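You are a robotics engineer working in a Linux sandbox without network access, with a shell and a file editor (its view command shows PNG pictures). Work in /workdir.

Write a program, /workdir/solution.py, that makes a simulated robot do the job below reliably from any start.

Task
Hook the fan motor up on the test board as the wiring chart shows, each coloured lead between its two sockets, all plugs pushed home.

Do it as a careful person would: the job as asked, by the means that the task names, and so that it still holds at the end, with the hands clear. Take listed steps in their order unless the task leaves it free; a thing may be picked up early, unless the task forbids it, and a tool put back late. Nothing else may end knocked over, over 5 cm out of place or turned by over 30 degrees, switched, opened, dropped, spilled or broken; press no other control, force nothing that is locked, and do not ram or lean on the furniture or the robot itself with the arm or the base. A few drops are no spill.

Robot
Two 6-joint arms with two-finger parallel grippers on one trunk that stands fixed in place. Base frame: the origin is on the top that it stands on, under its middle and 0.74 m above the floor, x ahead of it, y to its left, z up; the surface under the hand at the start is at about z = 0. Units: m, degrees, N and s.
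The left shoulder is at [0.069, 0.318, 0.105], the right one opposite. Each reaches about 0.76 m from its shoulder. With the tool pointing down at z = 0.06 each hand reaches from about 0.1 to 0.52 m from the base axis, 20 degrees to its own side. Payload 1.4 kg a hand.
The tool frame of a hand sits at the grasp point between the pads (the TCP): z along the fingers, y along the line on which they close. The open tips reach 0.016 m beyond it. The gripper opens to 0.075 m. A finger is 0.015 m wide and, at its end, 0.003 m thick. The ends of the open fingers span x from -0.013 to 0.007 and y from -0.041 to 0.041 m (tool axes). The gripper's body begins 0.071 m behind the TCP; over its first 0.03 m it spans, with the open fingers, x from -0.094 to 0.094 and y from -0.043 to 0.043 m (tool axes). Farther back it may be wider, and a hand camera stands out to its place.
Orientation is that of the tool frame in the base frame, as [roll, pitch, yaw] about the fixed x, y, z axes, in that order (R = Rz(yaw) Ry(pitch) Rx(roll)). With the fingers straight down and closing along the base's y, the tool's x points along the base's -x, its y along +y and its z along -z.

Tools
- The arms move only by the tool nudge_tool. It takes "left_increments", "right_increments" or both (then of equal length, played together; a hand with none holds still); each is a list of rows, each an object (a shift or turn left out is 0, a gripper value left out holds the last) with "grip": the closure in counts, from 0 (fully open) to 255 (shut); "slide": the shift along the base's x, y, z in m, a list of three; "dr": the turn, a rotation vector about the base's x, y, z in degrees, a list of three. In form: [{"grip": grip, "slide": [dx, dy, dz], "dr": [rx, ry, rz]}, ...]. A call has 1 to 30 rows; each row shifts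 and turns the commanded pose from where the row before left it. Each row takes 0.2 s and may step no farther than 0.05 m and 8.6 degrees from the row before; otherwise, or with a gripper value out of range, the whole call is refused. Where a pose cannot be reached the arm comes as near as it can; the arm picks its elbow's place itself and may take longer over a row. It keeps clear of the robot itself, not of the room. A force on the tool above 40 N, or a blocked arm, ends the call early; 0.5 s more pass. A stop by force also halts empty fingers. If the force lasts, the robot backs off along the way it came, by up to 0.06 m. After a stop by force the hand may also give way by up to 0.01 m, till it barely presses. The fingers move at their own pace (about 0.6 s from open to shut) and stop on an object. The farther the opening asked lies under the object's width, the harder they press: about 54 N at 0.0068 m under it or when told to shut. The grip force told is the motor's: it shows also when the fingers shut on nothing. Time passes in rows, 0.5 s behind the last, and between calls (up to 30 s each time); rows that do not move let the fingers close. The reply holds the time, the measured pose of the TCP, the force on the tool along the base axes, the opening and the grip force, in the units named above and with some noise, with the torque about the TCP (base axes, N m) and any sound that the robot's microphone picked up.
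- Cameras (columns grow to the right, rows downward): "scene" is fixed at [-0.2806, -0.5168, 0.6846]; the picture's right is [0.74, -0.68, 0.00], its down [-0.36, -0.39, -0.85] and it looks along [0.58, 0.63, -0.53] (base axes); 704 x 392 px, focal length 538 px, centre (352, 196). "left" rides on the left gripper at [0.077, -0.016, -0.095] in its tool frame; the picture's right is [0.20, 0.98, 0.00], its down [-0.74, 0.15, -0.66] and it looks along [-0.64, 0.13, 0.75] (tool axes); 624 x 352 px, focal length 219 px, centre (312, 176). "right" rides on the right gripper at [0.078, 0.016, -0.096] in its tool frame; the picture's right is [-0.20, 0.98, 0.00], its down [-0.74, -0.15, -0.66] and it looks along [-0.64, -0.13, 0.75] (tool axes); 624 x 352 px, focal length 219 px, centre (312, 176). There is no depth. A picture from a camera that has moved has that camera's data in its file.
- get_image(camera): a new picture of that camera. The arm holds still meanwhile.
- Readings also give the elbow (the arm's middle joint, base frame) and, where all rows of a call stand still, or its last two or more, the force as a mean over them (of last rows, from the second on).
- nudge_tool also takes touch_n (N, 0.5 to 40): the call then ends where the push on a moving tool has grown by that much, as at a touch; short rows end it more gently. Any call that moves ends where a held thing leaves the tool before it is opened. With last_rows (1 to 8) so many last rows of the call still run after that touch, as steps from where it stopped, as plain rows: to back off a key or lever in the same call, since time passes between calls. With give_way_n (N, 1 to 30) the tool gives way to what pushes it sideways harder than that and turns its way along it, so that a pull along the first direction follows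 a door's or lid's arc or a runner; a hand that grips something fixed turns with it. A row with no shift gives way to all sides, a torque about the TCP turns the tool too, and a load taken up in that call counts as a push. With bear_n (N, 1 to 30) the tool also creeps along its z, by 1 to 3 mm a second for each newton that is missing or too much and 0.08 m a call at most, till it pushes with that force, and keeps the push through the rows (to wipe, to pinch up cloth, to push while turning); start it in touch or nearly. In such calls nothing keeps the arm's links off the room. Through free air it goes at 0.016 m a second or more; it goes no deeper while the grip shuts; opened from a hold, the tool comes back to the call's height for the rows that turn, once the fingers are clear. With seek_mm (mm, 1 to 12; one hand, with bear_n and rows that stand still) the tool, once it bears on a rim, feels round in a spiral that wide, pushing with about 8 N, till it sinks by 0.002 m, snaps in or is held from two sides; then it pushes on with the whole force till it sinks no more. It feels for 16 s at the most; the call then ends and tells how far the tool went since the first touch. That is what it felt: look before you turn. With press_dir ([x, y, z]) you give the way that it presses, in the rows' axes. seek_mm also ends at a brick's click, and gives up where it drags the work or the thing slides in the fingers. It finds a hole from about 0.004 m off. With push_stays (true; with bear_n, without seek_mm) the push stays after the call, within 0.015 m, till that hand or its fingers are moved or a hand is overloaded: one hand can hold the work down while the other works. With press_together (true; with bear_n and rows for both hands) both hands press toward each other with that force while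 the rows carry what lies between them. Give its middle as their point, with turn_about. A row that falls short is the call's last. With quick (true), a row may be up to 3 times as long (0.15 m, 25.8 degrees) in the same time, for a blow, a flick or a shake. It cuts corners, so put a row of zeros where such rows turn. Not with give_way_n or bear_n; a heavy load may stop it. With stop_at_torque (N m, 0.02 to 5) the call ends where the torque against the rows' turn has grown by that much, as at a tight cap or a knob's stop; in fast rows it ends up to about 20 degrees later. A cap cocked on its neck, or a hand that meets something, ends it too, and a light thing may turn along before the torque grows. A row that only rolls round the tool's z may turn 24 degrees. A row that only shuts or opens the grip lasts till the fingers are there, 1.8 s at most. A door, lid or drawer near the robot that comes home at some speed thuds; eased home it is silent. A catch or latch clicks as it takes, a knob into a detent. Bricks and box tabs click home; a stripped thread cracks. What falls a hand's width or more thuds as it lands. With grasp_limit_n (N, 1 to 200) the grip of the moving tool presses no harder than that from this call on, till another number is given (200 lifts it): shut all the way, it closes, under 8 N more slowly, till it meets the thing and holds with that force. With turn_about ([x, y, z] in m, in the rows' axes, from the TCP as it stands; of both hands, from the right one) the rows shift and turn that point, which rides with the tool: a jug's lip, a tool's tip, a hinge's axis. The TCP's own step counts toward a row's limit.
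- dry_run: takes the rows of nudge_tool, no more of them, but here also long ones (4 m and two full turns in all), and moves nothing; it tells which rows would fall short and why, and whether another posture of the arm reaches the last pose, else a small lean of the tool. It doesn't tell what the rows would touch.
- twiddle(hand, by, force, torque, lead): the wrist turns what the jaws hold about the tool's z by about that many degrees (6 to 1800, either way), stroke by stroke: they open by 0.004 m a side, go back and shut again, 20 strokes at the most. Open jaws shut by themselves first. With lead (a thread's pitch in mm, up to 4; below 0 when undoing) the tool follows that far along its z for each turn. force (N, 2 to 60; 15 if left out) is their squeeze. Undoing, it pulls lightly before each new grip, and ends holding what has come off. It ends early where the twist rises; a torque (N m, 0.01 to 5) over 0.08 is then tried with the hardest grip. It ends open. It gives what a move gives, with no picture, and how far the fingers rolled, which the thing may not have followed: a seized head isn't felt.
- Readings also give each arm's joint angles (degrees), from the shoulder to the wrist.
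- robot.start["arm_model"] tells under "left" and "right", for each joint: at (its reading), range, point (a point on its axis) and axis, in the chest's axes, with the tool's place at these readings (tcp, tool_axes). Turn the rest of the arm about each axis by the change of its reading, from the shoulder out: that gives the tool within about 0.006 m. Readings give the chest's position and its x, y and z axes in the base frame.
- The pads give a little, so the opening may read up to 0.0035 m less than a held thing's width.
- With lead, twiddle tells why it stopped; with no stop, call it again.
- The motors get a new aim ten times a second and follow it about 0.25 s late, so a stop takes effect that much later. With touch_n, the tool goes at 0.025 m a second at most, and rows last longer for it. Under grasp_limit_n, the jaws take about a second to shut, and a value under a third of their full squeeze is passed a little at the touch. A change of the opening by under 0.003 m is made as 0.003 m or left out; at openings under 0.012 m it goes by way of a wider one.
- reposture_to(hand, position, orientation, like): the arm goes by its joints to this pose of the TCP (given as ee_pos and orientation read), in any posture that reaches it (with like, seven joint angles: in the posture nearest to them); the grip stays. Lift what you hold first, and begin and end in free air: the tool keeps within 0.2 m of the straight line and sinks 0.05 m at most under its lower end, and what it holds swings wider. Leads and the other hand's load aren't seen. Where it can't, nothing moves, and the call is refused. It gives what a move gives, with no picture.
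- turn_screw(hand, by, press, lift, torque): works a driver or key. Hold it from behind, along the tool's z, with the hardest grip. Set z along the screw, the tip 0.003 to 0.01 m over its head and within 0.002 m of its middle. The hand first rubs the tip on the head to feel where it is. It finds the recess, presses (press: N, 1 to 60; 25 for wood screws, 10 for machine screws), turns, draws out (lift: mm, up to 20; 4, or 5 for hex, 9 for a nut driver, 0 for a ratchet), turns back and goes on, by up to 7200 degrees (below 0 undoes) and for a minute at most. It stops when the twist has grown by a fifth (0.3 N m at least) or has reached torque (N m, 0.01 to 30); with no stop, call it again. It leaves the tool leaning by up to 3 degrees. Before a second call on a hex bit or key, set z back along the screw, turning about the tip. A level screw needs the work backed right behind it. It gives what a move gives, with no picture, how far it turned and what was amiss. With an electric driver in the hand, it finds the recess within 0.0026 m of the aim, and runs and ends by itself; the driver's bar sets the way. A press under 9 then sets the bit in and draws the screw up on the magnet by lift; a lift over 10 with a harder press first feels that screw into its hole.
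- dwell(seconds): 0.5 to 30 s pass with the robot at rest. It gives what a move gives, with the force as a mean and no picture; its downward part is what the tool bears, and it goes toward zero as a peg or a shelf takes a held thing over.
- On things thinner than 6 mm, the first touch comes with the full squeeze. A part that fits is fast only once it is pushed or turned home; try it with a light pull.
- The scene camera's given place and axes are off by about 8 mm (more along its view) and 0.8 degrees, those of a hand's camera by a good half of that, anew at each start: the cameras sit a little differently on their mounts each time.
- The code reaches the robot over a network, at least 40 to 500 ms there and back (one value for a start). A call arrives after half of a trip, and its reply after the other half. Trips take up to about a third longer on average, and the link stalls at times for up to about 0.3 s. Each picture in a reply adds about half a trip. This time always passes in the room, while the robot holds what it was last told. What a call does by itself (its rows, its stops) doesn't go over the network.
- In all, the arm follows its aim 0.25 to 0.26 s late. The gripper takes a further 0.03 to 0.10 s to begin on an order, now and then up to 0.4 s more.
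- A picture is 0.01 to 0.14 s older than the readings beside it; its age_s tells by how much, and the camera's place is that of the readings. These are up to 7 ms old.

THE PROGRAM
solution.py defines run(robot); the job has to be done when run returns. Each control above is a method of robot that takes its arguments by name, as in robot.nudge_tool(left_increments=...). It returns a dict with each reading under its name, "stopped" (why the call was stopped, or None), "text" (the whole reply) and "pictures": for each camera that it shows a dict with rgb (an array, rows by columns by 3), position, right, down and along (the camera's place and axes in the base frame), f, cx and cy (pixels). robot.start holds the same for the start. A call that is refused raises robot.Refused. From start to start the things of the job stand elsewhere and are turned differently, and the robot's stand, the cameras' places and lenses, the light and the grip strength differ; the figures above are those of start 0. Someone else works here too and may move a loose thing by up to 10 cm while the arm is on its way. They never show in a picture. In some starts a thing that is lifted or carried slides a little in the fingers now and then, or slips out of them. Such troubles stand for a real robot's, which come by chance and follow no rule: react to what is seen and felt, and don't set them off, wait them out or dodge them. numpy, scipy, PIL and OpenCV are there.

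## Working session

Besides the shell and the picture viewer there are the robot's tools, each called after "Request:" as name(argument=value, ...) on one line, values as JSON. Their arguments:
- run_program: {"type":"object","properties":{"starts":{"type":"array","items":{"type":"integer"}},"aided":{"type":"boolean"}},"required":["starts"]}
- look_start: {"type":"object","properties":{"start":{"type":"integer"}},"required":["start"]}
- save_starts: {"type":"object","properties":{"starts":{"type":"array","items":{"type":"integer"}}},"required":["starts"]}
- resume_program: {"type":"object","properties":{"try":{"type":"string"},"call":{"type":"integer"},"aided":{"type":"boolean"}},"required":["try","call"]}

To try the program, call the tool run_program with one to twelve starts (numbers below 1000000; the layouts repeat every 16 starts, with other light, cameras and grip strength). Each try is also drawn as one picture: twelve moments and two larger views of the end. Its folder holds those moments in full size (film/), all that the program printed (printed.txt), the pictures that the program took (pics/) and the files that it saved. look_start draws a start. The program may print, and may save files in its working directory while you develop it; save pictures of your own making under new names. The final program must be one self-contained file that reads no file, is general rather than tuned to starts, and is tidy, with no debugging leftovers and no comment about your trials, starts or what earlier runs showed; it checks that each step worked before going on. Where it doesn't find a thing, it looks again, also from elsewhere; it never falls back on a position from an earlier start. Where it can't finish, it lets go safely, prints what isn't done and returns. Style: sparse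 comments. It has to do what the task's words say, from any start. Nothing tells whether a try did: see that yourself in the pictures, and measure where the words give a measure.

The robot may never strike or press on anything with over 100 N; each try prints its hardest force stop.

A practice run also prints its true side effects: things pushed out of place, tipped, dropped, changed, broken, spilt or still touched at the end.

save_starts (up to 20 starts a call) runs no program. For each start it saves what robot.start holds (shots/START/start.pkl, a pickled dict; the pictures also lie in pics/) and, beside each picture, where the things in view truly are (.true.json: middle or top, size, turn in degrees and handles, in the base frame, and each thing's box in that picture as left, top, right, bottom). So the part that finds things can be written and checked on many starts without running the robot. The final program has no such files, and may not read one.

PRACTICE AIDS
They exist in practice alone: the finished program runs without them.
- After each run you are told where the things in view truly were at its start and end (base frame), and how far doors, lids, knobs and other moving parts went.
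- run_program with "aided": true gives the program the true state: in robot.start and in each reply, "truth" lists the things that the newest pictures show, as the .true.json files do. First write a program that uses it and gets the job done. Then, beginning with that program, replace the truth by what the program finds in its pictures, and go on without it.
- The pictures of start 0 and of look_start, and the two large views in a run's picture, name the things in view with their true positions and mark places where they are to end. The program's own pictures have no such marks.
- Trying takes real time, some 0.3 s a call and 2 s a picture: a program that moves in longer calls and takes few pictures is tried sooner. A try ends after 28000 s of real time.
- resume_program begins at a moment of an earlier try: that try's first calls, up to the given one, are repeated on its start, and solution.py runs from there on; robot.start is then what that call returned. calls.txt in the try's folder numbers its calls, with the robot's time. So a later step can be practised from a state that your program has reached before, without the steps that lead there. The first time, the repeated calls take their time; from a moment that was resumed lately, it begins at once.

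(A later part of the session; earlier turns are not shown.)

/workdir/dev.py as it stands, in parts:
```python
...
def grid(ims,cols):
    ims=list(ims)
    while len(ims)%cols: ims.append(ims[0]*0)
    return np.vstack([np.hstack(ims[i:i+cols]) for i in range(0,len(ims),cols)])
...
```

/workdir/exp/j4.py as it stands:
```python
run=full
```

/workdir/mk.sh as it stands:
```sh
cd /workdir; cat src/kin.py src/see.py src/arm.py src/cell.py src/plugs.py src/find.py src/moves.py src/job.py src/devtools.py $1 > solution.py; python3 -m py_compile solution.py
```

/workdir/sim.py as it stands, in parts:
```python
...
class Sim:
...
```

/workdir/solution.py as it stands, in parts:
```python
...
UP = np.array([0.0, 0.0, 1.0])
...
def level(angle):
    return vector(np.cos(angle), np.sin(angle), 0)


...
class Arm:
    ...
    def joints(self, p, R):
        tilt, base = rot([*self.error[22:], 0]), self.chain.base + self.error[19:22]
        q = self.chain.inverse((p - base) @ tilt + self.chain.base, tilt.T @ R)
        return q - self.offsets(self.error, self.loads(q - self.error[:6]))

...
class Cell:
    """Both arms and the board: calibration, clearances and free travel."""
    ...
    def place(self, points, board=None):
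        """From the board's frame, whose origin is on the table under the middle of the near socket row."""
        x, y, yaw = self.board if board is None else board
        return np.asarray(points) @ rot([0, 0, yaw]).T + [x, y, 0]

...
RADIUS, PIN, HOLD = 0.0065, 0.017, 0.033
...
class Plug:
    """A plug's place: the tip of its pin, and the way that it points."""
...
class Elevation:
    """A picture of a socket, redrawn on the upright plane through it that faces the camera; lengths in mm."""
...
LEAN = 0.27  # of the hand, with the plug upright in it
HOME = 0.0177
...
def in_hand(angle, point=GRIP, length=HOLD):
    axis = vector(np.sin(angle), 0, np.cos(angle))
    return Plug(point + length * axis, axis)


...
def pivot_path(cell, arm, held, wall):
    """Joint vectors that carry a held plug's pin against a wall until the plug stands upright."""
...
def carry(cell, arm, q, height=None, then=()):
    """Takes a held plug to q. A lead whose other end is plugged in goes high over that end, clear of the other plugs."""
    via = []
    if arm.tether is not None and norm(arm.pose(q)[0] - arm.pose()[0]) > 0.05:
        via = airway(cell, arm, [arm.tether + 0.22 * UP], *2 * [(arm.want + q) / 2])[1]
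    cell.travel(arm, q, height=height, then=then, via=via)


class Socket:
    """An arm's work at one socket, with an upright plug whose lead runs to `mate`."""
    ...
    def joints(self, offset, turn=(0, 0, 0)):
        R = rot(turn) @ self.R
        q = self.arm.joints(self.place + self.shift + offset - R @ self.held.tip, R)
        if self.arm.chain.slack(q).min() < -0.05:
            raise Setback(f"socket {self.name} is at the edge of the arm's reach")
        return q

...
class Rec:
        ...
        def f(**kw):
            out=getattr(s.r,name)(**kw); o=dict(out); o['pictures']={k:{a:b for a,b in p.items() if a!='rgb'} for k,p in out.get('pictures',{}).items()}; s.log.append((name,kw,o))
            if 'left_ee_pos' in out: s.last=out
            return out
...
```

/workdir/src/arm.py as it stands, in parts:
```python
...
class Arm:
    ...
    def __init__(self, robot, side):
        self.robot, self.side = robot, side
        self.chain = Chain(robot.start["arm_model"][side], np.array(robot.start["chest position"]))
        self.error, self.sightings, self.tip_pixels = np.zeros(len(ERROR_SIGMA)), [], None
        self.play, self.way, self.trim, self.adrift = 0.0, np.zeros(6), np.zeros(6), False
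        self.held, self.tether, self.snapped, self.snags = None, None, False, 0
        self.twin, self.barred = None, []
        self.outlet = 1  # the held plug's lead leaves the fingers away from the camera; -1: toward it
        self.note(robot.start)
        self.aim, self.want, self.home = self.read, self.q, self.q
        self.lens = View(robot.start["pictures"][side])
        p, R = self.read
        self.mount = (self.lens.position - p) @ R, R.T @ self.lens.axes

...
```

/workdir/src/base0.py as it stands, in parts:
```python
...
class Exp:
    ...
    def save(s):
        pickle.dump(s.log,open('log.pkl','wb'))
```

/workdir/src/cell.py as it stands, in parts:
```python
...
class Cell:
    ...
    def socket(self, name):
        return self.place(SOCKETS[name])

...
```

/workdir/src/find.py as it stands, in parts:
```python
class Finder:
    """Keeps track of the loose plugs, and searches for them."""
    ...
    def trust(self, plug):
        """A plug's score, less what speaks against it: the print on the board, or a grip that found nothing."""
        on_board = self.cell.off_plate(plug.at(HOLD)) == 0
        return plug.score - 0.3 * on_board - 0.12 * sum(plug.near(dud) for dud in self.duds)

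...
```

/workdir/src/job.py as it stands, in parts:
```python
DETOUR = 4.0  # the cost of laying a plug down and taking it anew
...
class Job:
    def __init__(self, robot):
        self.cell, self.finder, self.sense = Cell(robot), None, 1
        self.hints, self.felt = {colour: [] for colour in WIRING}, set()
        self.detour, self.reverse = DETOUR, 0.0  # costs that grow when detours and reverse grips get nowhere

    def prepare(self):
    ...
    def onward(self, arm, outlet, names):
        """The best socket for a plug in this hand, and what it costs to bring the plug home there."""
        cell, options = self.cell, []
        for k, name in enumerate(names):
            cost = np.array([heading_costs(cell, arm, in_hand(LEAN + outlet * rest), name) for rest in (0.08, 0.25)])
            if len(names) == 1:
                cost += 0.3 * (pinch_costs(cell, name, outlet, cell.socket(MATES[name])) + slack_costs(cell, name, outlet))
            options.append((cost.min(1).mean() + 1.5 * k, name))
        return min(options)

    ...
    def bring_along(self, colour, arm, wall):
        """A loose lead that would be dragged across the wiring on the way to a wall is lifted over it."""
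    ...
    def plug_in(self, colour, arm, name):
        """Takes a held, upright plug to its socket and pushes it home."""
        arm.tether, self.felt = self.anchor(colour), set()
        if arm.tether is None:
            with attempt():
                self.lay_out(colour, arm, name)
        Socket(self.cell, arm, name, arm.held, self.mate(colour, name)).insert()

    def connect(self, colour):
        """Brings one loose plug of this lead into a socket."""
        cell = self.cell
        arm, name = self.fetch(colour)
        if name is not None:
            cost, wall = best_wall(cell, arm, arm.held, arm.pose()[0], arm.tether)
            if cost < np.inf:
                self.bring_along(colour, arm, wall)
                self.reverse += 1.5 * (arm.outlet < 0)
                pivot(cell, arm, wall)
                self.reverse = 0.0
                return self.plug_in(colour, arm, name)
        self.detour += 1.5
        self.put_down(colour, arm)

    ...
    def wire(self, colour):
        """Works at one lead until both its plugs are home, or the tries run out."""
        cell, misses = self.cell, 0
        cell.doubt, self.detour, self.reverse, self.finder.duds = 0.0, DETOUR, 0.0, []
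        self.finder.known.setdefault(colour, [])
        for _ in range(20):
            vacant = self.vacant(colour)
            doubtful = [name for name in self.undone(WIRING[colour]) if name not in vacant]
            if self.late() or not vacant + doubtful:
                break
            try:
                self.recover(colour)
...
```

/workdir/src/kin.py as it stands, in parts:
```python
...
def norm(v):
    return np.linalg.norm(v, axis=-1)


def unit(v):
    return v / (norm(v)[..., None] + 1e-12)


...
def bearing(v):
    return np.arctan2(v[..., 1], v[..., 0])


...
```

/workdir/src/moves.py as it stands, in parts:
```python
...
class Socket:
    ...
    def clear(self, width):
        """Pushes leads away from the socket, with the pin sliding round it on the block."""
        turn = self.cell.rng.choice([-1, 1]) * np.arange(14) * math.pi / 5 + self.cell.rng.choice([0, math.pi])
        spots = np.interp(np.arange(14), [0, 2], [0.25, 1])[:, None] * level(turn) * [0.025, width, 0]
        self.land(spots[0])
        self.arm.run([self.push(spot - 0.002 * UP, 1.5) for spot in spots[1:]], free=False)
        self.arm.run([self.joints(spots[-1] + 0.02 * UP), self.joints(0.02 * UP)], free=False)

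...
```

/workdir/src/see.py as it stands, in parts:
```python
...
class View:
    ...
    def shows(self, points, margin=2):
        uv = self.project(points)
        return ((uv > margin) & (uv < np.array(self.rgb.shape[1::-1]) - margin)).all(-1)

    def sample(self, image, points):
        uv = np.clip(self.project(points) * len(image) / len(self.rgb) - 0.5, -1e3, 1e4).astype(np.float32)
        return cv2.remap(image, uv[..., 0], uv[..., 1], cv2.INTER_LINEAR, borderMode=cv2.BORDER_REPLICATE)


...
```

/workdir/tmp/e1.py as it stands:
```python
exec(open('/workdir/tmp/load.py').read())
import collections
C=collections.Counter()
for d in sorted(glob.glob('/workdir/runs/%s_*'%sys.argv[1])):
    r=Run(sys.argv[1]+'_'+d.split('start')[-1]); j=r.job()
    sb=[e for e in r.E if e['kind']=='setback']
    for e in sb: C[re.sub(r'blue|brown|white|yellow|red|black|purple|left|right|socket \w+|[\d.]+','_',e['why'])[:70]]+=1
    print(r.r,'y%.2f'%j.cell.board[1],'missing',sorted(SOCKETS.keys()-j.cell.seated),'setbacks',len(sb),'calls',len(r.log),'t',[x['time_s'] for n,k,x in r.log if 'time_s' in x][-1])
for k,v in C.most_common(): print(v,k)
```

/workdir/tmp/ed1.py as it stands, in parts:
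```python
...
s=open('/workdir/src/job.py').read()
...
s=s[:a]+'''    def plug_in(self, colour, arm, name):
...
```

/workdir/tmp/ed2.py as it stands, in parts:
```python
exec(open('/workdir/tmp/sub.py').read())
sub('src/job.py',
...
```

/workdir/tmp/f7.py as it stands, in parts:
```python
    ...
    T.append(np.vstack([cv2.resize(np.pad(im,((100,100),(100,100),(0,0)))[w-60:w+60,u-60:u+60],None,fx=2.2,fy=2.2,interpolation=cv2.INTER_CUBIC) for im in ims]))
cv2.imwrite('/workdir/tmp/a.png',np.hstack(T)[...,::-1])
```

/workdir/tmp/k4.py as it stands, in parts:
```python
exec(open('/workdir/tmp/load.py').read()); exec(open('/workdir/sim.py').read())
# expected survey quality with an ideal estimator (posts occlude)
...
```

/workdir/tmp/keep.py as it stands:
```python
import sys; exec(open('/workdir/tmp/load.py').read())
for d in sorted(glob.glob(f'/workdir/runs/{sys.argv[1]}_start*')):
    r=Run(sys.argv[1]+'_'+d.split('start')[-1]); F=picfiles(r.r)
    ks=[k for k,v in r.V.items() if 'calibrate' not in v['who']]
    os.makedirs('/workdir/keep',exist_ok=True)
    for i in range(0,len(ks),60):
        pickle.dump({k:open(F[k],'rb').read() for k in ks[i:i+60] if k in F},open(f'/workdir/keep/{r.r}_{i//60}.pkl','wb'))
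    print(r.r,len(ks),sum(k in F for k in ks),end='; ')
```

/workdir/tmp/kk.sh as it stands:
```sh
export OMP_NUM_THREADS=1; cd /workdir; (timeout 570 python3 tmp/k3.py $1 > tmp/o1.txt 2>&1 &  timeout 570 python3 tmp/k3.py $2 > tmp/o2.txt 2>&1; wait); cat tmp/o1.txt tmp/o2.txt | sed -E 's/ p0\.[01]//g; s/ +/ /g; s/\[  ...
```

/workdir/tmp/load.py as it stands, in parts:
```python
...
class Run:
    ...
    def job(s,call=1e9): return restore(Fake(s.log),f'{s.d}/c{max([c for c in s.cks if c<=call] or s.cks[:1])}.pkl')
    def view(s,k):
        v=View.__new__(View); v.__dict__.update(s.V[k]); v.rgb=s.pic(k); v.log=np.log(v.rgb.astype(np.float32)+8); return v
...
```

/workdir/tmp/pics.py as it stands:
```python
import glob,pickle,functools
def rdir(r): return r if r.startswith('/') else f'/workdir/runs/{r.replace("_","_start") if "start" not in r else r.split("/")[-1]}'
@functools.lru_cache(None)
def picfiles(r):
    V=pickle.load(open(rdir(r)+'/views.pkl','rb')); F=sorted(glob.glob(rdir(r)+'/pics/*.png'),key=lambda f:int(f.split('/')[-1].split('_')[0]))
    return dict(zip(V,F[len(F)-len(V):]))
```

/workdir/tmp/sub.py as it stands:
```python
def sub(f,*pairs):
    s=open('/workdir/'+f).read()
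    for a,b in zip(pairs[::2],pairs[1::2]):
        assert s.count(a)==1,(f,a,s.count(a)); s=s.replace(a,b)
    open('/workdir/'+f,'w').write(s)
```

```bash
cd /workdir && export OMP_NUM_THREADS=1 && python3 - <<'EOF'
exec(open('/workdir/tmp/sub.py').read())
sub('src/find.py','0.3 * on_board','0.2 * on_board')
EOF
sh mk.sh exp/j4.py && cp -r src old/src_v9
cat > tmp/k5.py <<'EOF'
# smoke test of the built dev solution on the kinematic stand-in
import os,sys,pickle; os.makedirs('/workdir/tmp/smoke',exist_ok=True); os.chdir('/workdir/tmp/smoke')
exec(open('/workdir/solution.py').read()); exec(open('/workdir/sim.py').read())
Cell.calibrate=lambda s,a:None
rng=np.random.default_rng(1)
def flook(f,arm):
    for c in f.known: f.known[c]=[Plug(f.cell.place([d,.27,RADIUS]),level(1.57),.9) for d in(0,.04)]
Finder.look=flook; Finder.search=lambda f,c,h,a:(flook(f,None),f.known[c])[1]
Socket.sight=lambda s:None
Socket.land=lambda s,spot:s.arm.run([s.joints(spot)])
Socket.enter=lambda s:(s.arm.run([s.joints(-HOME*UP)]),True)[1]
def pivot(cell,arm,wall):
    path=pivot_path(cell,arm,arm.held,wall); carry(cell,arm,path[0]); arm.held=in_hand(LEAN)
_n=Sim.nudge_tool
def nud(s,**kw): o=_n(s,**kw); o['text']='heard: snap' if rng.random()<.4 else ''; return o
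Sim.nudge_tool=nud
Elevation.lift=lambda e:(.003*(rng.random()<.15),rng.random()*(e.colour!='white'))
run(Sim(int(sys.argv[1])))
EOF
timeout 550 python3 tmp/k5.py 8; grep -a "PRINT\|SURVEY\|TAKE\|Error" tmp/smoke/say.txt | cut -c1-200 | head -40
```

```text
undone [] setbacks 16 cpu 522
PRINT socket B is out of reach
PRINT socket B is out of reach
PRINT socket B is out of reach
PRINT socket B is out of reach
PRINT socket B is out of reach
PRINT socket B is out of reach
PRINT socket B is out of reach
PRINT socket B is out of reach
PRINT socket B is out of reach
PRINT socket B is out of reach
PRINT socket B is out of reach
PRINT socket B is out of reach
PRINT socket B is out of reach
PRINT socket B is out of reach
PRINT socket B is out of reach
PRINT socket B is out of reach
   SURVEY {'N': (np.float64(0.0), np.float64(8.9)), 'L': (np.float64(0.0), np.float64(9.9)), 'IN': (np.float64(0.0), np.float64(9.3)), '1': (np.float64(-1.5), np.float64(0.0)), '2': (np.float64(0.0), 
===== TAKE B
===== TAKE AUX
===== TAKE 1
===== TAKE LOW
   SURVEY {'N': (np.float64(0.0), np.float64(10.9)), 'L': (np.float64(0.0), np.float64(8.4)), 'IN': (np.float64(0.0), np.float64(7.3)), '1': (np.float64(-1.5), np.float64(0.0)), '2': (np.float64(0.0),
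PRINT all seven leads are plugged in
```

```bash
cd /workdir && export OMP_NUM_THREADS=1 && python3 - <<'EOF'
exec(open('/workdir/tmp/sub.py').read())
sub('src/job.py',
'''        self.detour, self.reverse = DETOUR, 0.0  # costs that grow when detours and reverse grips get nowhere
''','''        self.detour, self.flops = DETOUR, []  # flops: hands and ways round that failed with the plug in work
''',
'''                self.bring_along(colour, arm, wall)
                self.reverse += 1.5 * (arm.outlet < 0)
                pivot(cell, arm, wall)
                self.reverse = 0.0
                return self.plug_in(colour, arm, name)
''','''                self.bring_along(colour, arm, wall)
                self.flops.append((arm, arm.outlet))
                pivot(cell, arm, wall)
                self.plug_in(colour, arm, name)
                return self.flops.clear()
''',
'cell.doubt, self.detour, self.reverse, self.finder.duds = 0.0, DETOUR, 0.0, []','cell.doubt, self.detour, self.flops, self.finder.duds = 0.0, DETOUR, [], []',
'''            options.append((cost.min(1).mean() + 1.5 * k, name))
''','''            options.append((cost.min(1).mean() + 1.5 * k + 0.5 * self.flops.count((arm, outlet)) ** 2, name))
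''')
EOF
sh mk.sh exp/j4.py && cp src/* old/src_v9/ && sh tmp/kk.sh "5" "7"
```

```text
== 5 [0.24 0.23 0. ] [[0, -35, 95, 45], [10, -20, 80, 45]]
 pur r-45 w2 lay[-2 -32]-140 B h142 l57 w7 AUX h-82 
 bla l75 w11 lay[-2 -32]-140 A h-68 l57 w7 RUN h-82 
 red l57 w10 lay[0 -27]-140 3 h-75 l63 w7 HI h-98 
 yel r-63 PUT[15 -28] l57 w0 lay[3 -27]-120 2 h-75 l-51 w2 MID h60 
 whi l57 w6 lay[-5 28]140 1 h53 l75 LOW w11 LOW LOW h-90 
 blu r-99 PUT[5 -28] l57 w4 lay[-12 33]160 N h75 l57 w7 COM h82 
 bro l63 w6 lay[3 30]120 IN h53 l57 LOW w10 LOW L h-53 
 t 703 calls 252 cpu 60
== 7 [0.31 -0.08 0. ] [[-30, -35, 95, 45], [-70, -20, 80, 45]]
 blu r57 w0 lay[-5 28]-160 N h60 l57 w7 COM h22 p1.8 
 whi l57 w6 lay[-12 -7]-80 1 h-75 r57 w0 LOW h98 p0.8 
 yel r57 w0 lay[-17 -2]140 2 h112 r63 w0 MID h105 p0.6 
 red l57 w6 lay[-15 -5]140 3 h-105 r75 w0 HI h105 p0.6 
 bla l-63 PUT[-13 -7] r57 w4 lay[-7 -35]-120 A h-38 r57 w7 RUN h105 p1.0 
 pur r57 w5 lay[-2 -37]-120 B h-53 r57 w7 AUX h-68 p0.5 
 bro l57 w6 lay[3 35]80 L h30 l57 w6 IN h30 
 t 710 calls 242 cpu 71
```

```bash
cd /workdir && ls runs | tail -3 && tail -2 solution.py && wc -l solution.py
```

```text
030_start146
030_start147
030_start148
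    session(robot,body)
run=full
1981 solution.py
```

Request:
run_program(starts=[149,150,151,152,155,156,157,158,159,160,161,177], aided=true)

```text
start 149: the program ran to its end; ended at 1555 s after 662 calls; force stops 0; side effects: none; picture: runs/031_start149/film.png
truly, at the start (base frame, m): brown patch lead middle [0.279, 0.615, 0.003]; brown banana plug middle [0.273, 0.499, 0.007], turned 2.0 degrees; brown banana plug middle [0.311, 0.503, 0.007], turned -166.0 degrees; blue patch lead middle [0.096, -0.079, 0.003]; blue banana plug middle [0.094, 0.037, 0.007], turned 178.0 degrees; blue banana plug middle [0.131, 0.031, 0.007], turned -10.0 degrees; white patch lead middle [0.432, 0.589, 0.003]; white banana plug middle [0.415, 0.475, 0.007], turned -4.0 degrees; white banana plug middle [0.453, 0.476, 0.007], turned -171.0 degrees; yellow patch lead middle [0.358, -0.135, 0.005]; yellow banana plug middle [0.359, -0.021, 0.006], turned 174.0 degrees; yellow banana plug middle [0.395, -0.025, 0.006], turned 171.0 degrees; red patch lead middle [0.168, 0.59, 0.003]; red banana plug middle [0.184, 0.475, 0.007], turned 17.0 degrees; red banana plug middle [0.22, 0.487, 0.007], turned -162.0 degrees; black patch lead middle [0.363, 0.595, 0.003]
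truly, at the end (base frame, m): brown patch lead middle [0.302, 0.32, 0.078]; brown banana plug middle [0.247, 0.344, 0.057], turned -151.0 degrees; brown banana plug middle [0.247, 0.28, 0.057], turned 35.0 degrees; blue patch lead middle [0.344, 0.321, 0.077]; blue banana plug middle [0.365, 0.31, 0.057], turned -1.0 degrees; blue banana plug middle [0.247, 0.38, 0.057], turned -85.0 degrees; white patch lead middle [0.275, 0.301, 0.079]; white banana plug middle [0.247, 0.244, 0.057], turned 73.0 degrees; white banana plug middle [0.365, 0.274, 0.057], turned -81.0 degrees; yellow patch lead middle [0.319, 0.203, 0.111]; yellow banana plug middle [0.365, 0.238, 0.057], turned 36.0 degrees; yellow banana plug middle [0.247, 0.208, 0.057], turned -76.0 degrees; red patch lead middle [0.336, 0.15, 0.1]; red banana plug middle [0.247, 0.172, 0.057], turned -45.0 degrees; red banana plug middle [0.365, 0.202, 0.057], turned -106.0 degrees; black patch lead middle [0.33, 0.089, 0.077]
undone [] setbacks 3 cpu 109

start 150: the program ran to its end; ended at 1348 s after 589 calls; force stops 1, the hardest at 40 N; side effects: none; picture: runs/031_start150/film.png
truly, at the start (base frame, m): brown patch lead middle [0.33, 0.188, 0.003]; brown banana plug middle [0.313, 0.074, 0.007], turned -4.0 degrees; brown banana plug middle [0.351, 0.074, 0.007], turned -172.0 degrees; blue patch lead middle [0.12, -0.532, 0.003]; blue banana plug middle [0.158, -0.423, 0.007], turned 158.0 degrees; blue banana plug middle [0.191, -0.441, 0.007], turned -30.0 degrees; white patch lead middle [0.492, 0.231, 0.003]; white banana plug middle [0.477, 0.116, 0.007], turned -3.0 degrees; white banana plug middle [0.515, 0.117, 0.007], turned -170.0 degrees; yellow patch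 lead middle [0.413, -0.59, 0.003]; yellow banana plug middle [0.434, -0.476, 0.007], turned 160.0 degrees; yellow banana plug middle [0.47, -0.489, 0.007], turned -21.0 degrees; red patch lead middle [0.165, 0.184, 0.003]; red banana plug middle [0.157, 0.069, 0.007], turned 5.0 degrees; red banana plug middle [0.195, 0.073, 0.007], turned -174.0 degrees; black patch lead middle [0.431, 0.182, 0.003]
truly, at the end (base frame, m): brown patch lead middle [0.358, -0.097, 0.109]; brown banana plug middle [0.297, -0.12, 0.057], turned -112.0 degrees; brown banana plug middle [0.297, -0.056, 0.057], turned 10.0 degrees; blue patch lead middle [0.388, -0.095, 0.082]; blue banana plug middle [0.415, -0.09, 0.057], turned 4.0 degrees; white patch lead middle [0.311, -0.119, 0.068]; white banana plug middle [0.297, -0.156, 0.057], turned -71.0 degrees; white banana plug middle [0.415, -0.126, 0.057], turned -98.0 degrees; yellow patch lead middle [0.375, -0.133, 0.102]; yellow banana plug middle [0.297, -0.192, 0.057], turned -114.0 degrees; yellow banana plug middle [0.415, -0.162, 0.057], turned -120.0 degrees; red patch lead middle [0.367, -0.231, 0.077]; red banana plug middle [0.415, -0.198, 0.057], turned 72.0 degrees; red banana plug middle [0.297, -0.228, 0.057], turned -45.0 degrees; black patch lead middle [0.341, -0.225, 0.122]; black banana plug middle [0.415, -0.234, 0.057], turned 179.0 degrees
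undone [] setbacks 3 cpu 107

start 151: the program ran to its end; ended at 1730 s after 743 calls; force stops 0; side effects: none; picture: runs/031_start151/film.png
truly, at the start (base frame, m): brown patch lead middle [0.346, 0.323, 0.003]; brown banana plug middle [0.322, 0.209, 0.007], turned -47.0 degrees; brown banana plug middle [0.36, 0.208, 0.007], turned -4.0 degrees; blue patch lead middle [0.267, -0.507, 0.003]; blue banana plug middle [0.252, -0.392, 0.007], turned -175.0 degrees; blue banana plug middle [0.29, -0.394, 0.007], turned -3.0 degrees; white patch lead middle [0.489, 0.306, 0.003]; white banana plug middle [0.491, 0.189, 0.007], turned -174.0 degrees; white banana plug middle [0.521, 0.197, 0.007], turned 6.0 degrees; yellow patch lead middle [0.465, -0.439, 0.003]; yellow banana plug middle [0.455, -0.323, 0.007], turned 175.0 degrees; yellow banana plug middle [0.493, -0.327, 0.007], turned -7.0 degrees; red patch lead middle [0.212, 0.244, 0.003]; red banana plug middle [0.137, 0.155, 0.007], turned -31.0 degrees; red banana plug middle [0.17, 0.136, 0.007], turned 150.0 degrees; black patch lead middle [0.389, 0.296, 0.006]
truly, at the end (base frame, m): brown patch lead middle [0.35, -0.012, 0.103]; brown banana plug middle [0.297, -0.02, 0.057], turned -22.0 degrees; brown banana plug middle [0.297, 0.044, 0.057], turned 30.0 degrees; blue patch lead middle [0.363, 0.07, 0.059]; blue banana plug middle [0.415, 0.01, 0.057], turned -53.0 degrees; blue banana plug middle [0.297, 0.08, 0.057], turned -117.0 degrees; white patch lead middle [0.38, -0.013, 0.09]; white banana plug middle [0.297, -0.056, 0.057], turned -69.0 degrees; white banana plug middle [0.415, -0.026, 0.057], turned 172.0 degrees; yellow patch lead middle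 [0.387, -0.078, 0.073]; yellow banana plug middle [0.297, -0.092, 0.057], turned -121.0 degrees; yellow banana plug middle [0.415, -0.062, 0.057], turned 143.0 degrees; red patch lead middle [0.361, -0.085, 0.071]; red banana plug middle [0.415, -0.098, 0.057], turned -57.0 degrees; red banana plug middle [0.297, -0.128, 0.057], turned 56.0 degrees; black patch lead middle [0.394, -0.171, 0.075]
undone [] setbacks 6 cpu 139

start 152: the program ran to its end; ended at 1411 s after 610 calls; force stops 0; side effects: none; picture: runs/031_start152/film.png
truly, at the start (base frame, m): brown patch lead middle [0.34, 0.397, 0.003]; brown banana plug middle [0.315, 0.284, 0.007], turned -8.0 degrees; brown banana plug middle [0.352, 0.282, 0.007], turned -176.0 degrees; blue patch lead middle [0.184, -0.321, 0.003]; blue banana plug middle [0.174, -0.206, 0.007], turned -178.0 degrees; blue banana plug middle [0.212, -0.209, 0.007], turned -6.0 degrees; white patch lead middle [0.502, 0.38, 0.003]; white banana plug middle [0.495, 0.265, 0.007], turned 1.0 degrees; white banana plug middle [0.533, 0.268, 0.007], turned -166.0 degrees; yellow patch lead middle [0.467, -0.339, 0.003]; yellow banana plug middle [0.509, -0.231, 0.007], turned 153.0 degrees; yellow banana plug middle [0.542, -0.25, 0.007], turned -32.0 degrees; red patch lead middle [0.192, 0.284, 0.003]; red banana plug middle [0.151, 0.176, 0.007], turned -12.0 degrees; red banana plug middle [0.188, 0.168, 0.007], turned 170.0 degrees; black patch lead middle [0.428, 0.429, 0.003]
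truly, at the end (base frame, m): brown patch lead middle [0.361, 0.11, 0.102]; brown banana plug middle [0.297, 0.144, 0.057], turned -120.0 degrees; brown banana plug middle [0.297, 0.08, 0.057], turned 48.0 degrees; blue patch lead middle [0.358, 0.172, 0.079]; blue banana plug middle [0.297, 0.18, 0.057], turned -46.0 degrees; blue banana plug middle [0.415, 0.11, 0.057], turned -18.0 degrees; white patch lead middle [0.37, 0.005, 0.084]; white banana plug middle [0.297, 0.044, 0.057], turned -59.0 degrees; white banana plug middle [0.415, 0.074, 0.057], turned 37.0 degrees; yellow patch lead middle [0.35, 0.065, 0.067]; yellow banana plug middle [0.297, 0.008, 0.057], turned -111.0 degrees; yellow banana plug middle [0.415, 0.038, 0.057], turned -120.0 degrees; red patch lead middle [0.349, 0.005, 0.073]; red banana plug middle [0.415, 0.002, 0.057], turned -166.0 degrees; red banana plug middle [0.297, -0.028, 0.057], turned -66.0 degrees; black patch lead middle [0.376, -0.094, 0.083]
undone [] setbacks 1 cpu 111

start 155: the program ran to its end; ended at 1768 s after 736 calls; force stops 0; side effects: none; picture: runs/031_start155/film.png
truly, at the start (base frame, m): brown patch lead middle [0.346, 0.41, 0.003]; brown banana plug middle [0.327, 0.296, 0.007], turned -7.0 degrees; brown banana plug middle [0.365, 0.296, 0.007], turned 3.0 degrees; blue patch lead middle [0.243, -0.305, 0.003]; blue banana plug middle [0.17, -0.215, 0.007], turned -148.0 degrees; blue banana plug middle [0.203, -0.197, 0.007], turned 28.0 degrees; white patch lead middle [0.466, 0.396, 0.003]; white banana plug middle [0.481, 0.282, 0.007], turned 12.0 degrees; white banana plug middle [0.517, 0.293, 0.007], turned -155.0 degrees; yellow patch lead middle [0.538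, -0.378, 0.003]; yellow banana plug middle [0.493, -0.272, 0.007], turned -166.0 degrees; yellow banana plug middle [0.53, -0.263, 0.007], turned 12.0 degrees; red patch lead middle [0.193, 0.296, 0.003]; red banana plug middle [0.144, 0.192, 0.007], turned -16.0 degrees; red banana plug middle [0.18, 0.181, 0.007], turned 165.0 degrees; black patch lead middle [0.4, 0.381, 0.003]
truly, at the end (base frame, m): brown patch lead middle [0.332, 0.121, 0.07]; blue patch lead middle [0.378, 0.162, 0.065]; blue banana plug middle [0.297, 0.18, 0.057], turned -115.0 degrees; white patch lead middle [0.369, 0.019, 0.085]; yellow patch lead middle [0.376, -0.001, 0.083]; red patch lead middle [0.345, -0.027, 0.069]; red banana plug middle [0.415, 0.002, 0.057], turned 89.0 degrees; black patch lead middle [0.387, -0.074, 0.081]; black banana plug middle [0.415, -0.034, 0.057], turned 11.0 degrees; purple patch lead middle [0.379, -0.108, 0.06]; purple banana plug middle [0.415, -0.07, 0.057], turned 49.0 degrees
undone [] setbacks 5 cpu 129

start 156: the program ran to its end; ended at 2623 s after 1013 calls; force stops 0; side effects: none; picture: runs/031_start156/film.png
truly, at the start (base frame, m): brown patch lead middle [0.351, 0.612, 0.003]; brown banana plug middle [0.322, 0.497, 0.007], turned -12.0 degrees; brown banana plug middle [0.361, 0.5, 0.007], turned -2.0 degrees; blue patch lead middle [0.19, -0.089, 0.003]; blue banana plug middle [0.129, 0.01, 0.007], turned -151.0 degrees; blue banana plug middle [0.165, 0.024, 0.007], turned 20.0 degrees; white patch lead middle [0.508, 0.629, 0.003]; white banana plug middle [0.469, 0.52, 0.007], turned -15.0 degrees; white banana plug middle [0.506, 0.513, 0.007], turned 178.0 degrees; yellow patch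 lead middle [0.498, -0.143, 0.003]; yellow banana plug middle [0.484, -0.028, 0.007], turned 178.0 degrees; yellow banana plug middle [0.522, -0.029, 0.007], turned -3.0 degrees; red patch lead middle [0.133, 0.583, 0.003]; red banana plug middle [0.172, 0.475, 0.007], turned 29.0 degrees; red banana plug middle [0.205, 0.493, 0.007], turned -150.0 degrees; black patch lead middle [0.416, 0.595, 0.003]
truly, at the end (base frame, m): brown patch lead middle [0.361, 0.302, 0.106]; brown banana plug middle [0.297, 0.344, 0.057], turned -85.0 degrees; brown banana plug middle [0.297, 0.28, 0.057], turned 86.0 degrees; blue patch lead middle [0.391, 0.387, 0.078]; blue banana plug middle [0.415, 0.31, 0.057], turned -32.0 degrees; blue banana plug middle [0.297, 0.38, 0.057], turned -113.0 degrees; white patch lead middle [0.361, 0.276, 0.065]; white banana plug middle [0.297, 0.244, 0.057], turned 85.0 degrees; white banana plug middle [0.415, 0.274, 0.057], turned -39.0 degrees; yellow patch lead middle [0.373, 0.164, 0.122]; yellow banana plug middle [0.297, 0.208, 0.057], turned 82.0 degrees; yellow banana plug middle [0.415, 0.238, 0.057], turned -17.0 degrees; red patch lead middle [0.321, 0.208, 0.079]; red banana plug middle [0.297, 0.172, 0.057], turned -43.0 degrees; red banana plug middle [0.415, 0.202, 0.057], turned -74.0 degrees; black banana plug middle [0.415, 0.166, 0.057], turned 20.0 degrees
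undone [] setbacks 17 cpu 191

start 157: the program ran to its end; ended at 4512 s after 1903 calls; force stops 0; side effects: none; picture: runs/031_start157/film.png
truly, at the start (base frame, m): brown patch lead middle [0.347, 0.639, 0.003]; brown banana plug middle [0.321, 0.526, 0.007], turned -8.0 degrees; brown banana plug middle [0.359, 0.524, 0.007], turned -176.0 degrees; blue patch lead middle [0.145, -0.094, 0.003]; blue banana plug middle [0.197, 0.009, 0.007], turned 150.0 degrees; blue banana plug middle [0.228, -0.014, 0.007], turned -38.0 degrees; white patch lead middle [0.508, 0.622, 0.003]; white banana plug middle [0.501, 0.506, 0.007], turned 1.0 degrees; white banana plug middle [0.539, 0.51, 0.007], turned -166.0 degrees; yellow patch lead middle [0.395, -0.177, 0.003]; yellow banana plug middle [0.41, -0.066, 0.007], turned 159.0 degrees; yellow banana plug middle [0.448, -0.07, 0.007], turned -20.0 degrees; red patch lead middle [0.171, 0.535, 0.003]; red banana plug middle [0.166, 0.42, 0.007], turned 6.0 degrees; red banana plug middle [0.204, 0.424, 0.007], turned -172.0 degrees; black patch lead middle [0.434, 0.601, 0.003]
truly, at the end (base frame, m): brown patch lead middle [0.261, 0.319, 0.056]; brown banana plug middle [0.297, 0.28, 0.057], turned 74.0 degrees; brown banana plug middle [0.297, 0.344, 0.057], turned -153.0 degrees; blue patch lead middle [0.385, 0.319, 0.079]; blue banana plug middle [0.415, 0.31, 0.057], turned -12.0 degrees; blue banana plug middle [0.297, 0.38, 0.057], turned -100.0 degrees; white patch lead middle [0.38, 0.279, 0.077]; white banana plug middle [0.415, 0.274, 0.059], turned -63.0 degrees; white banana plug middle [0.297, 0.244, 0.057], turned -133.0 degrees; yellow patch lead middle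 [0.33, 0.179, 0.101]; yellow banana plug middle [0.415, 0.238, 0.057], turned 87.0 degrees; yellow banana plug middle [0.297, 0.208, 0.057], turned -143.0 degrees; red patch lead middle [0.379, 0.228, 0.072]; red banana plug middle [0.415, 0.202, 0.057], turned 96.0 degrees; black patch lead middle [0.386, 0.103, 0.065]; black banana plug middle [0.297, 0.108, 0.057], turned -84.0 degrees
undone ['LOW'] setbacks 14 cpu 238

start 158: the program ran to its end; ended at 1774 s after 772 calls; force stops 0; side effects: none; picture: runs/031_start158/film.png
truly, at the start (base frame, m): brown patch lead middle [0.317, 0.341, 0.003]; brown banana plug middle [0.354, 0.231, 0.007], turned -163.0 degrees; blue patch lead middle [0.217, -0.473, 0.003]; blue banana plug middle [0.201, -0.359, 0.007], turned -175.0 degrees; blue banana plug middle [0.239, -0.36, 0.007], turned -3.0 degrees; white patch lead middle [0.52, 0.313, 0.003]; white banana plug middle [0.511, 0.197, 0.007], turned 0.0 degrees; white banana plug middle [0.549, 0.2, 0.007], turned -168.0 degrees; yellow patch lead middle [0.494, -0.455, 0.003]; yellow banana plug middle [0.483, -0.34, 0.007], turned 176.0 degrees; yellow banana plug middle [0.521, -0.343, 0.007], turned -5.0 degrees; red patch lead middle [0.204, 0.326, 0.003]; red banana plug middle [0.236, 0.214, 0.007], turned 25.0 degrees; black patch lead middle [0.387, 0.331, 0.003]; black banana plug middle [0.398, 0.215, 0.007], turned 10.0 degrees; black banana plug middle [0.434, 0.225, 0.007], turned -157.0 degrees
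truly, at the end (base frame, m): brown patch lead middle [0.355, 0.02, 0.087]; brown banana plug middle [0.297, 0.044, 0.057], turned 39.0 degrees; brown banana plug middle [0.297, -0.02, 0.057], turned 104.0 degrees; blue patch lead middle [0.383, 0.06, 0.059]; blue banana plug middle [0.415, 0.01, 0.057], turned -115.0 degrees; blue banana plug middle [0.297, 0.08, 0.057], turned -74.0 degrees; white patch lead middle [0.373, -0.066, 0.081]; white banana plug middle [0.297, -0.056, 0.057], turned -87.0 degrees; white banana plug middle [0.415, -0.026, 0.057], turned -151.0 degrees; yellow patch lead middle [0.387, -0.08, 0.076]; yellow banana plug middle [0.297, -0.092, 0.057], turned -113.0 degrees; yellow banana plug middle [0.415, -0.062, 0.057], turned 135.0 degrees; red patch lead middle [0.368, -0.132, 0.075]; red banana plug middle [0.415, -0.098, 0.057], turned 12.0 degrees; red banana plug middle [0.297, -0.128, 0.057], turned -107.0 degrees; black patch lead middle [0.381, -0.188, 0.074]
undone [] setbacks 7 cpu 128

start 159: the program ran to its end; ended at 1196 s after 513 calls; force stops 0; side effects: none; picture: runs/031_start159/film.png
truly, at the start (base frame, m): brown patch lead middle [0.343, 0.603, 0.003]; brown banana plug middle [0.316, 0.49, 0.007], turned -9.0 degrees; brown banana plug middle [0.354, 0.488, 0.007], turned -176.0 degrees; blue patch lead middle [0.117, -0.063, 0.003]; blue banana plug middle [0.138, 0.051, 0.007], turned 166.0 degrees; blue banana plug middle [0.174, 0.038, 0.007], turned -22.0 degrees; white patch lead middle [0.523, 0.602, 0.003]; white banana plug middle [0.47, 0.5, 0.007], turned -23.0 degrees; white banana plug middle [0.506, 0.488, 0.007], turned 170.0 degrees; yellow patch lead middle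 [0.414, -0.195, 0.003]; yellow banana plug middle [0.419, -0.08, 0.007], turned 169.0 degrees; yellow banana plug middle [0.457, -0.088, 0.007], turned -13.0 degrees; red patch lead middle [0.189, 0.588, 0.003]; red banana plug middle [0.232, 0.48, 0.007], turned 30.0 degrees; red banana plug middle [0.264, 0.5, 0.007], turned -148.0 degrees; black patch lead middle [0.413, 0.595, 0.003]
truly, at the end (base frame, m): brown patch lead middle [0.355, 0.304, 0.087]; brown banana plug middle [0.297, 0.28, 0.057], turned 12.0 degrees; brown banana plug middle [0.297, 0.344, 0.057], turned -12.0 degrees; blue patch lead middle [0.371, 0.346, 0.069]; blue banana plug middle [0.415, 0.31, 0.057], turned 29.0 degrees; blue banana plug middle [0.297, 0.38, 0.057], turned -99.0 degrees; white patch lead middle [0.386, 0.265, 0.072]; white banana plug middle [0.297, 0.244, 0.057], turned 58.0 degrees; white banana plug middle [0.415, 0.274, 0.057], turned -31.0 degrees; yellow patch lead middle [0.347, 0.245, 0.076]; yellow banana plug middle [0.297, 0.208, 0.057], turned 34.0 degrees; yellow banana plug middle [0.415, 0.238, 0.057], turned 13.0 degrees; red patch lead middle [0.378, 0.133, 0.085]; red banana plug middle [0.297, 0.172, 0.057], turned -49.0 degrees; red banana plug middle [0.415, 0.202, 0.057], turned -61.0 degrees; black patch lead middle [0.383, 0.104, 0.065]
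undone [] setbacks 0 cpu 85

start 160: the program ran to its end; ended at 1405 s after 502 calls; force stops 0; side effects: none; picture: runs/031_start160/film.png
truly, at the start (base frame, m): brown patch lead middle [0.314, 0.638, 0.003]; brown banana plug middle [0.318, 0.522, 0.007], turned 7.0 degrees; brown banana plug middle [0.355, 0.53, 0.007], turned -161.0 degrees; blue patch lead middle [0.19, -0.098, 0.003]; blue banana plug middle [0.162, 0.014, 0.007], turned -172.0 degrees; blue banana plug middle [0.2, 0.017, 0.007], turned 3.0 degrees; white patch lead middle [0.501, 0.595, 0.003]; white banana plug middle [0.507, 0.48, 0.007], turned 8.0 degrees; white banana plug middle [0.544, 0.488, 0.007], turned -160.0 degrees; yellow patch lead middle [0.539, -0.155, 0.003]; yellow banana plug middle [0.456, -0.075, 0.007], turned -143.0 degrees; yellow banana plug middle [0.487, -0.052, 0.007], turned 35.0 degrees; red patch lead middle [0.154, 0.573, 0.003]; red banana plug middle [0.204, 0.469, 0.007], turned 35.0 degrees; red banana plug middle [0.236, 0.491, 0.007], turned -144.0 degrees; black patch lead middle [0.441, 0.638, 0.003]
truly, at the end (base frame, m): brown patch lead middle [0.333, 0.328, 0.078]; brown banana plug middle [0.297, 0.28, 0.057], turned 52.0 degrees; brown banana plug middle [0.297, 0.344, 0.057], turned -15.0 degrees; blue patch lead middle [0.389, 0.361, 0.063]; blue banana plug middle [0.297, 0.38, 0.057], turned -124.0 degrees; blue banana plug middle [0.415, 0.31, 0.057], turned 177.0 degrees; white patch lead middle [0.386, 0.215, 0.113]; white banana plug middle [0.297, 0.244, 0.057], turned -54.0 degrees; white banana plug middle [0.415, 0.274, 0.057], turned -18.0 degrees; yellow patch lead middle [0.37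, 0.177, 0.118]; yellow banana plug middle [0.415, 0.238, 0.057], turned 162.0 degrees; yellow banana plug middle [0.297, 0.208, 0.057], turned 106.0 degrees; red patch lead middle [0.38, 0.143, 0.109]; red banana plug middle [0.297, 0.172, 0.057], turned -35.0 degrees; red banana plug middle [0.415, 0.202, 0.057], turned -75.0 degrees; black patch lead middle [0.368, 0.107, 0.069]
undone [] setbacks 0 cpu 86

start 161: the program ran to its end; ended at 1912 s after 800 calls; force stops 2, the hardest at 40 N; side effects: none; picture: runs/031_start161/film.png
truly, at the start (base frame, m): brown patch lead middle [0.301, 0.533, 0.003]; brown banana plug middle [0.27, 0.421, 0.007], turned -11.0 degrees; brown banana plug middle [0.307, 0.417, 0.007], turned -179.0 degrees; blue patch lead middle [0.227, -0.202, 0.003]; blue banana plug middle [0.193, -0.092, 0.007], turned -166.0 degrees; blue banana plug middle [0.23, -0.087, 0.007], turned 6.0 degrees; white patch lead middle [0.502, 0.548, 0.003]; white banana plug middle [0.477, 0.435, 0.007], turned -8.0 degrees; white banana plug middle [0.515, 0.433, 0.007], turned -175.0 degrees; yellow patch lead middle [0.469, -0.184, 0.003]; yellow banana plug middle [0.383, -0.107, 0.007], turned -140.0 degrees; yellow banana plug middle [0.413, -0.083, 0.007], turned 38.0 degrees; red patch lead middle [0.151, 0.521, 0.003]; red banana plug middle [0.187, 0.411, 0.007], turned 27.0 degrees; red banana plug middle [0.22, 0.428, 0.007], turned -151.0 degrees; black patch lead middle [0.4, 0.535, 0.003]
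truly, at the end (base frame, m): brown patch lead middle [0.283, 0.274, 0.067]; brown banana plug middle [0.247, 0.23, 0.057], turned 62.0 degrees; brown banana plug middle [0.247, 0.294, 0.057], turned -47.0 degrees; blue patch lead middle [0.339, 0.322, 0.074]; blue banana plug middle [0.247, 0.33, 0.057], turned -107.0 degrees; blue banana plug middle [0.365, 0.26, 0.057], turned -120.0 degrees; white patch lead middle [0.335, 0.152, 0.11]; white banana plug middle [0.247, 0.194, 0.057], turned 64.0 degrees; white banana plug middle [0.365, 0.224, 0.057], turned -111.0 degrees; yellow patch lead middle [0.27, 0.143, 0.077]; yellow banana plug middle [0.247, 0.158, 0.057], turned -71.0 degrees; yellow banana plug middle [0.365, 0.188, 0.057], turned -25.0 degrees; red patch lead middle [0.326, 0.181, 0.08]; red banana plug middle [0.365, 0.152, 0.057], turned -143.0 degrees; red banana plug middle [0.247, 0.122, 0.057], turned -55.0 degrees; black patch lead middle [0.302, 0.096, 0.078]
undone [] setbacks 6 cpu 122

start 177: the program ran to its end; ended at 1749 s after 725 calls; force stops 4, the hardest at 67 N; side effects: none; picture: runs/031_start177/film.png
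truly, at the start (base frame, m): brown patch lead middle [0.301, 0.533, 0.003]; brown banana plug middle [0.27, 0.421, 0.007], turned -11.0 degrees; brown banana plug middle [0.307, 0.417, 0.007], turned -179.0 degrees; blue patch lead middle [0.227, -0.202, 0.003]; blue banana plug middle [0.193, -0.092, 0.007], turned -166.0 degrees; blue banana plug middle [0.23, -0.087, 0.007], turned 6.0 degrees; white patch lead middle [0.502, 0.548, 0.003]; white banana plug middle [0.477, 0.435, 0.007], turned -8.0 degrees; white banana plug middle [0.515, 0.433, 0.007], turned -175.0 degrees; yellow patch lead middle [0.469, -0.184, 0.003]; yellow banana plug middle [0.383, -0.107, 0.007], turned -140.0 degrees; yellow banana plug middle [0.413, -0.083, 0.007], turned 38.0 degrees; red patch lead middle [0.151, 0.521, 0.003]; red banana plug middle [0.187, 0.411, 0.007], turned 27.0 degrees; red banana plug middle [0.22, 0.428, 0.007], turned -151.0 degrees; black patch lead middle [0.4, 0.535, 0.003]
truly, at the end (base frame, m): brown patch lead middle [0.28, 0.274, 0.068]; brown banana plug middle [0.247, 0.23, 0.057], turned 63.0 degrees; brown banana plug middle [0.247, 0.294, 0.057], turned -39.0 degrees; blue patch lead middle [0.318, 0.313, 0.067]; blue banana plug middle [0.247, 0.33, 0.057], turned -105.0 degrees; blue banana plug middle [0.365, 0.26, 0.057], turned 163.0 degrees; white patch lead middle [0.286, 0.232, 0.078]; white banana plug middle [0.247, 0.194, 0.057], turned 54.0 degrees; white banana plug middle [0.365, 0.224, 0.057], turned -117.0 degrees; yellow patch lead middle [0.295, 0.12, 0.095]; yellow banana plug middle [0.247, 0.158, 0.057], turned -70.0 degrees; yellow banana plug middle [0.365, 0.188, 0.057], turned 99.0 degrees; red patch lead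 middle [0.31, 0.164, 0.061]; red banana plug middle [0.247, 0.122, 0.057], turned 20.0 degrees; red banana plug middle [0.365, 0.152, 0.057], turned -90.0 degrees; black patch lead middle [0.331, 0.133, 0.076]
undone [] setbacks 6 cpu 122
```

```bash
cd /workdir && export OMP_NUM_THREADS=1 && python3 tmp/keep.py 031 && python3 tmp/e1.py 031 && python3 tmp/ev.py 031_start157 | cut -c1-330
```

```text
031_149 92 92; 031_150 77 77; 031_151 94 94; 031_152 78 78; 031_155 100 100; 031_156 130 130; 031_157 208 208; 031_158 100 100; 031_159 65 65; 031_160 62 62; 031_161 97 97; 031_177 108 108; 031_149 y0.22 missing [] setbacks 3 calls 663 t 1554.7
031_150 y-0.17 missing [] setbacks 3 calls 590 t 1347.5
031_151 y-0.07 missing [] setbacks 6 calls 744 t 1730.0
031_152 y0.03 missing [] setbacks 1 calls 611 t 1410.8
031_155 y0.03 missing [] setbacks 5 calls 737 t 1767.7
031_156 y0.22 missing [] setbacks 17 calls 1014 t 2622.7
031_157 y0.23 missing [] setbacks 14 calls 1904 t 4511.9
031_158 y-0.07 missing [] setbacks 7 calls 773 t 1773.9
031_159 y0.22 missing [] setbacks 0 calls 514 t 1196.2
031_160 y0.23 missing [] setbacks 0 calls 503 t 1404.9
031_161 y0.18 missing [] setbacks 6 calls 801 t 1912.3
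031_177 y0.18 missing [] setbacks 6 calls 726 t 1748.4
20 the _ arm stopped: out of reach
9 the _ plug did not get into _
8 the _ arm stopped: stopped in row _ (_ hand): the held thing _ the too
7 the _ arm stopped: stopped in row _ (_ hand): the force on the tool pa
5 _ is out of reach
4 the plug did not come up_ in the fingers
3 the _ plug is not where it was
3 no loose _ plug in sight
2 no way to take the _ plug
2 the plug slipped off the pads
2 the plug has shifted in the fingers
1 the fingers did not shut on a plug
1 the _ arm stopped: stopped in row _ (_ hand): the arm was blocked (arm
1 _ is at the edge of the arm's reach
## 031_start157
48 pur [4 -488 8] y-115 p-2 s0.84 r57>B g-25 !63 plug did not come upright in fingers put
317 yel [25 -272 7] y-13 p-3 s0.72 l-45>MID g3 h68/-165 L4 OK [0.8/0.9]
350 whi [208 287 7] y-83 p-0 s0.83 l75>1 !360 left arm stopped: stopped in row 11 (left hand): held thing 
397 whi [-103 253 8] y168 p2 s0.78 l75>LOW g25 h-98/-165 L11 ok-nosnap pull h-75/-165 SWEEP L13x !476 white plug did not get into socket LOW put
481 whi [-127 185 7] y-105 p-0 s0.81 l51>LOW g29 h-98/-165 L1 ok-nosnap pull h-75/-165 SWEEP L3 ok-nosnap pull h-98/-165 SWEEP L4 ok-nosnap pull h-60/-165 SWEEP L3 ok-nosnap pull h-98/-165 SWEEP L2 ok-nosnap pull h-38/-165 SWEEP L2 ok-nosnap pull !592 white plug did not get into socket LOW put
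596 whi [-61 238 9] y-135 p3 s0.87 l63>LOW g28 h-98/-165 L1 ok-nosnap pull h-90/-165 SWEEP L5 ok-nosnap pull h-68/-165 SWEEP L3 ok-nosnap pull h-90/-165 SWEEP L2 ok-nosnap pull h-53/-165 SWEEP L2 ok-nosnap pull h-105/-165 SWEEP L4 ok-nosnap pull !712 white plug did not get into socket LOW put
716 regrip 1 home h-68/-83 FREE pull lay[-50 275]80 h53/102 L1 OK [0.2/1.0]
755 whi [124 268 7] y115 p-1 s0.70 l-51>LOW g2 h53/-165 L1 ok-nosnap pull h82/-165 SWEEP L3 ok-nosnap pull h22/-165 SWEEP L2 ok-nosnap pull h7/-165 SWEEP L2 ok-nosnap pull h60/-165 SWEEP L4 ok-nosnap pull h98/-165 SWEEP L2 ok-nosnap pull !864 white plug did not get into socket LOW put
869 whi [-78 224 10] y-73 p-4 s0.78 l51>LOW g-11 !888 plug did not come upright in fingers put
893 whi [-49 256 8] y-24 p1 s0.78 l-51>LOW g5 h38/-165 L1 ok-nosnap pull h75/-165 SWEEP L2 ok-nosnap pull h15/-165 SWEEP L2 ok-nosnap pull h45/-165 SWEEP L2 ok-nosnap pull h82/-165 SWEEP L5 ok-nosnap pull h90/-165 SWEEP L2 ok-nosnap pull !1004 white plug did not get into socket LOW put
1008 regrip 1 home h53/102 FREE pull lay[-50 275]120 h60/102 L1 OK [0.2/0.3]
1064 whi [112 256 10] y126 p4 s0.75 l-63>LOW !1077 left arm stopped: stopped in row 11 (left hand): held thing 
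1106 whi [-84 269 8] y171 p-3 s0.80 l57>LOW g29 h-90/-165 L1 ok-nosnap pull h-90/-165 SWEEP L6 ok-nosnap pull h-75/-165 SWEEP L3 ok-nosnap pull h-53/-165 SWEEP L2 ok-nosnap pull h-98/-165 SWEEP L2 ok-nosnap pull h-105/-165 SWEEP L2 ok-nosnap pull !1220 white plug did not get into socket LOW put
1271 whi [-124 246 8] y-171 p-3 s0.77 l57>LOW !1284 left arm stopped: stopped in row 11 (left hand): held thing 
1337 blu [-96 311 7] y152 p-0 s0.86 l57>COM g30 h82/150 L1 ok-nosnap pull h75/150 SWEEP L2 OK [0.2/1.0]
1423 bro [-144 277 7] y162 p0 s0.71 l57>L g30 h-60/-89 L1 ok-nosnap pull h-82/-89 SWEEP L10 OK [2.2/0.0]
1485 survey 18 views t3632 N:2.8/1.5 L:1.7/1.3 IN:0.8/1.2 A:1.0/1.2 LOW:11.7/0.0
1523 whi !1532 white plug is not where it was
1532 whi !1543 no loose white plug in sight
1543 regrip 1 home h68/59 FREE pull lay[ 25 275]120 h53/85 L1 OK [0.8/1.0]
1568 whi [33 250 8] y135 p0 s0.85 l69>LOW g23 h-90/-165 L4 ok-nosnap pull h-98/-165 SWEEP L2 ok-nosnap pull h-68/-165 SWEEP L3 ok-nosnap pull h98/-165 SWEEP L2 ok-nosnap pull h-105/-165 SWEEP L6 ok-nosnap pull h-68/-165 SWEEP L4 ok-nosnap pull !1688 white plug did not get into socket LOW put
1693 whi [-150 229 7] y-153 p-1 s0.80 l57>LOW g25 h-90/-165 L1 ok-nosnap pull h-90/-165 SWEEP L3 ok-nosnap pull h-105/-165 SWEEP L2 ok-nosnap pull h-68/-165 SWEEP L2 ok-nosnap pull h98/-165 SWEEP L2 ok-nosnap pull h-105/-165 SWEEP L2 OK [2.0/0.0]
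1803 regrip N suspect h38/-30 [0.8/0.6]
1814 regrip L suspect h-53/-89 [1.2/0.3] FREE pull h-45/-89 SWEEP L5 OK [1.0/0.3]
1849 survey 26 views t4505 L:1.0/1.1 LOW:2.3/0.1
```

```bash
cd /workdir && export OMP_NUM_THREADS=1 && cat > tmp/n1.py <<'EOF'
# n1.py RUN socket calls... : crops round a socket, enlarged
import sys; exec(open('/workdir/tmp/load.py').read())
r=Run(sys.argv[1]); name=sys.argv[2]; cell=r.job().cell; P=cell.socket(name); ims=[]
ks=[int(k) for k in sys.argv[3:] if '-' not in k]
for a in sys.argv[3:]:
    if '-' in a:
        a,b=map(int,a.split('-')); ks+=[k for k in r.V if a<=k<=b and r.view(k).shows(P,15) and norm(r.V[k]['position']-P)<.27]
N=int(os.environ.get('N',12)); Wd=float(os.environ.get('W',.06))
if len(ks)>N: ks=[ks[int(i)] for i in np.linspace(0,len(ks)-1,N)]
for k in ks:
    v=r.view(k); d=unit(P+.01*UP-v.position); x=unit(np.cross(d,UP)); y=np.cross(d,x)
    g=P+.01*UP+np.linspace(-Wd,Wd,330)[None,:,None]*x+np.linspace(-Wd,Wd,330)[:,None,None]*y
    im=v.sample(v.rgb,g); im=(255*(im/255)**.7).astype(np.uint8).copy()
    cv2.putText(im,'%d az%.0f'%(k,np.degrees(bearing(d))),(4,14),0,.5,(0,255,0),1); ims.append(im)
save('/workdir/tmp/a.png',grid(ims,4))
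EOF
python3 tmp/n1.py 031_157 LOW 400-1230
```

```text
(no output)
```

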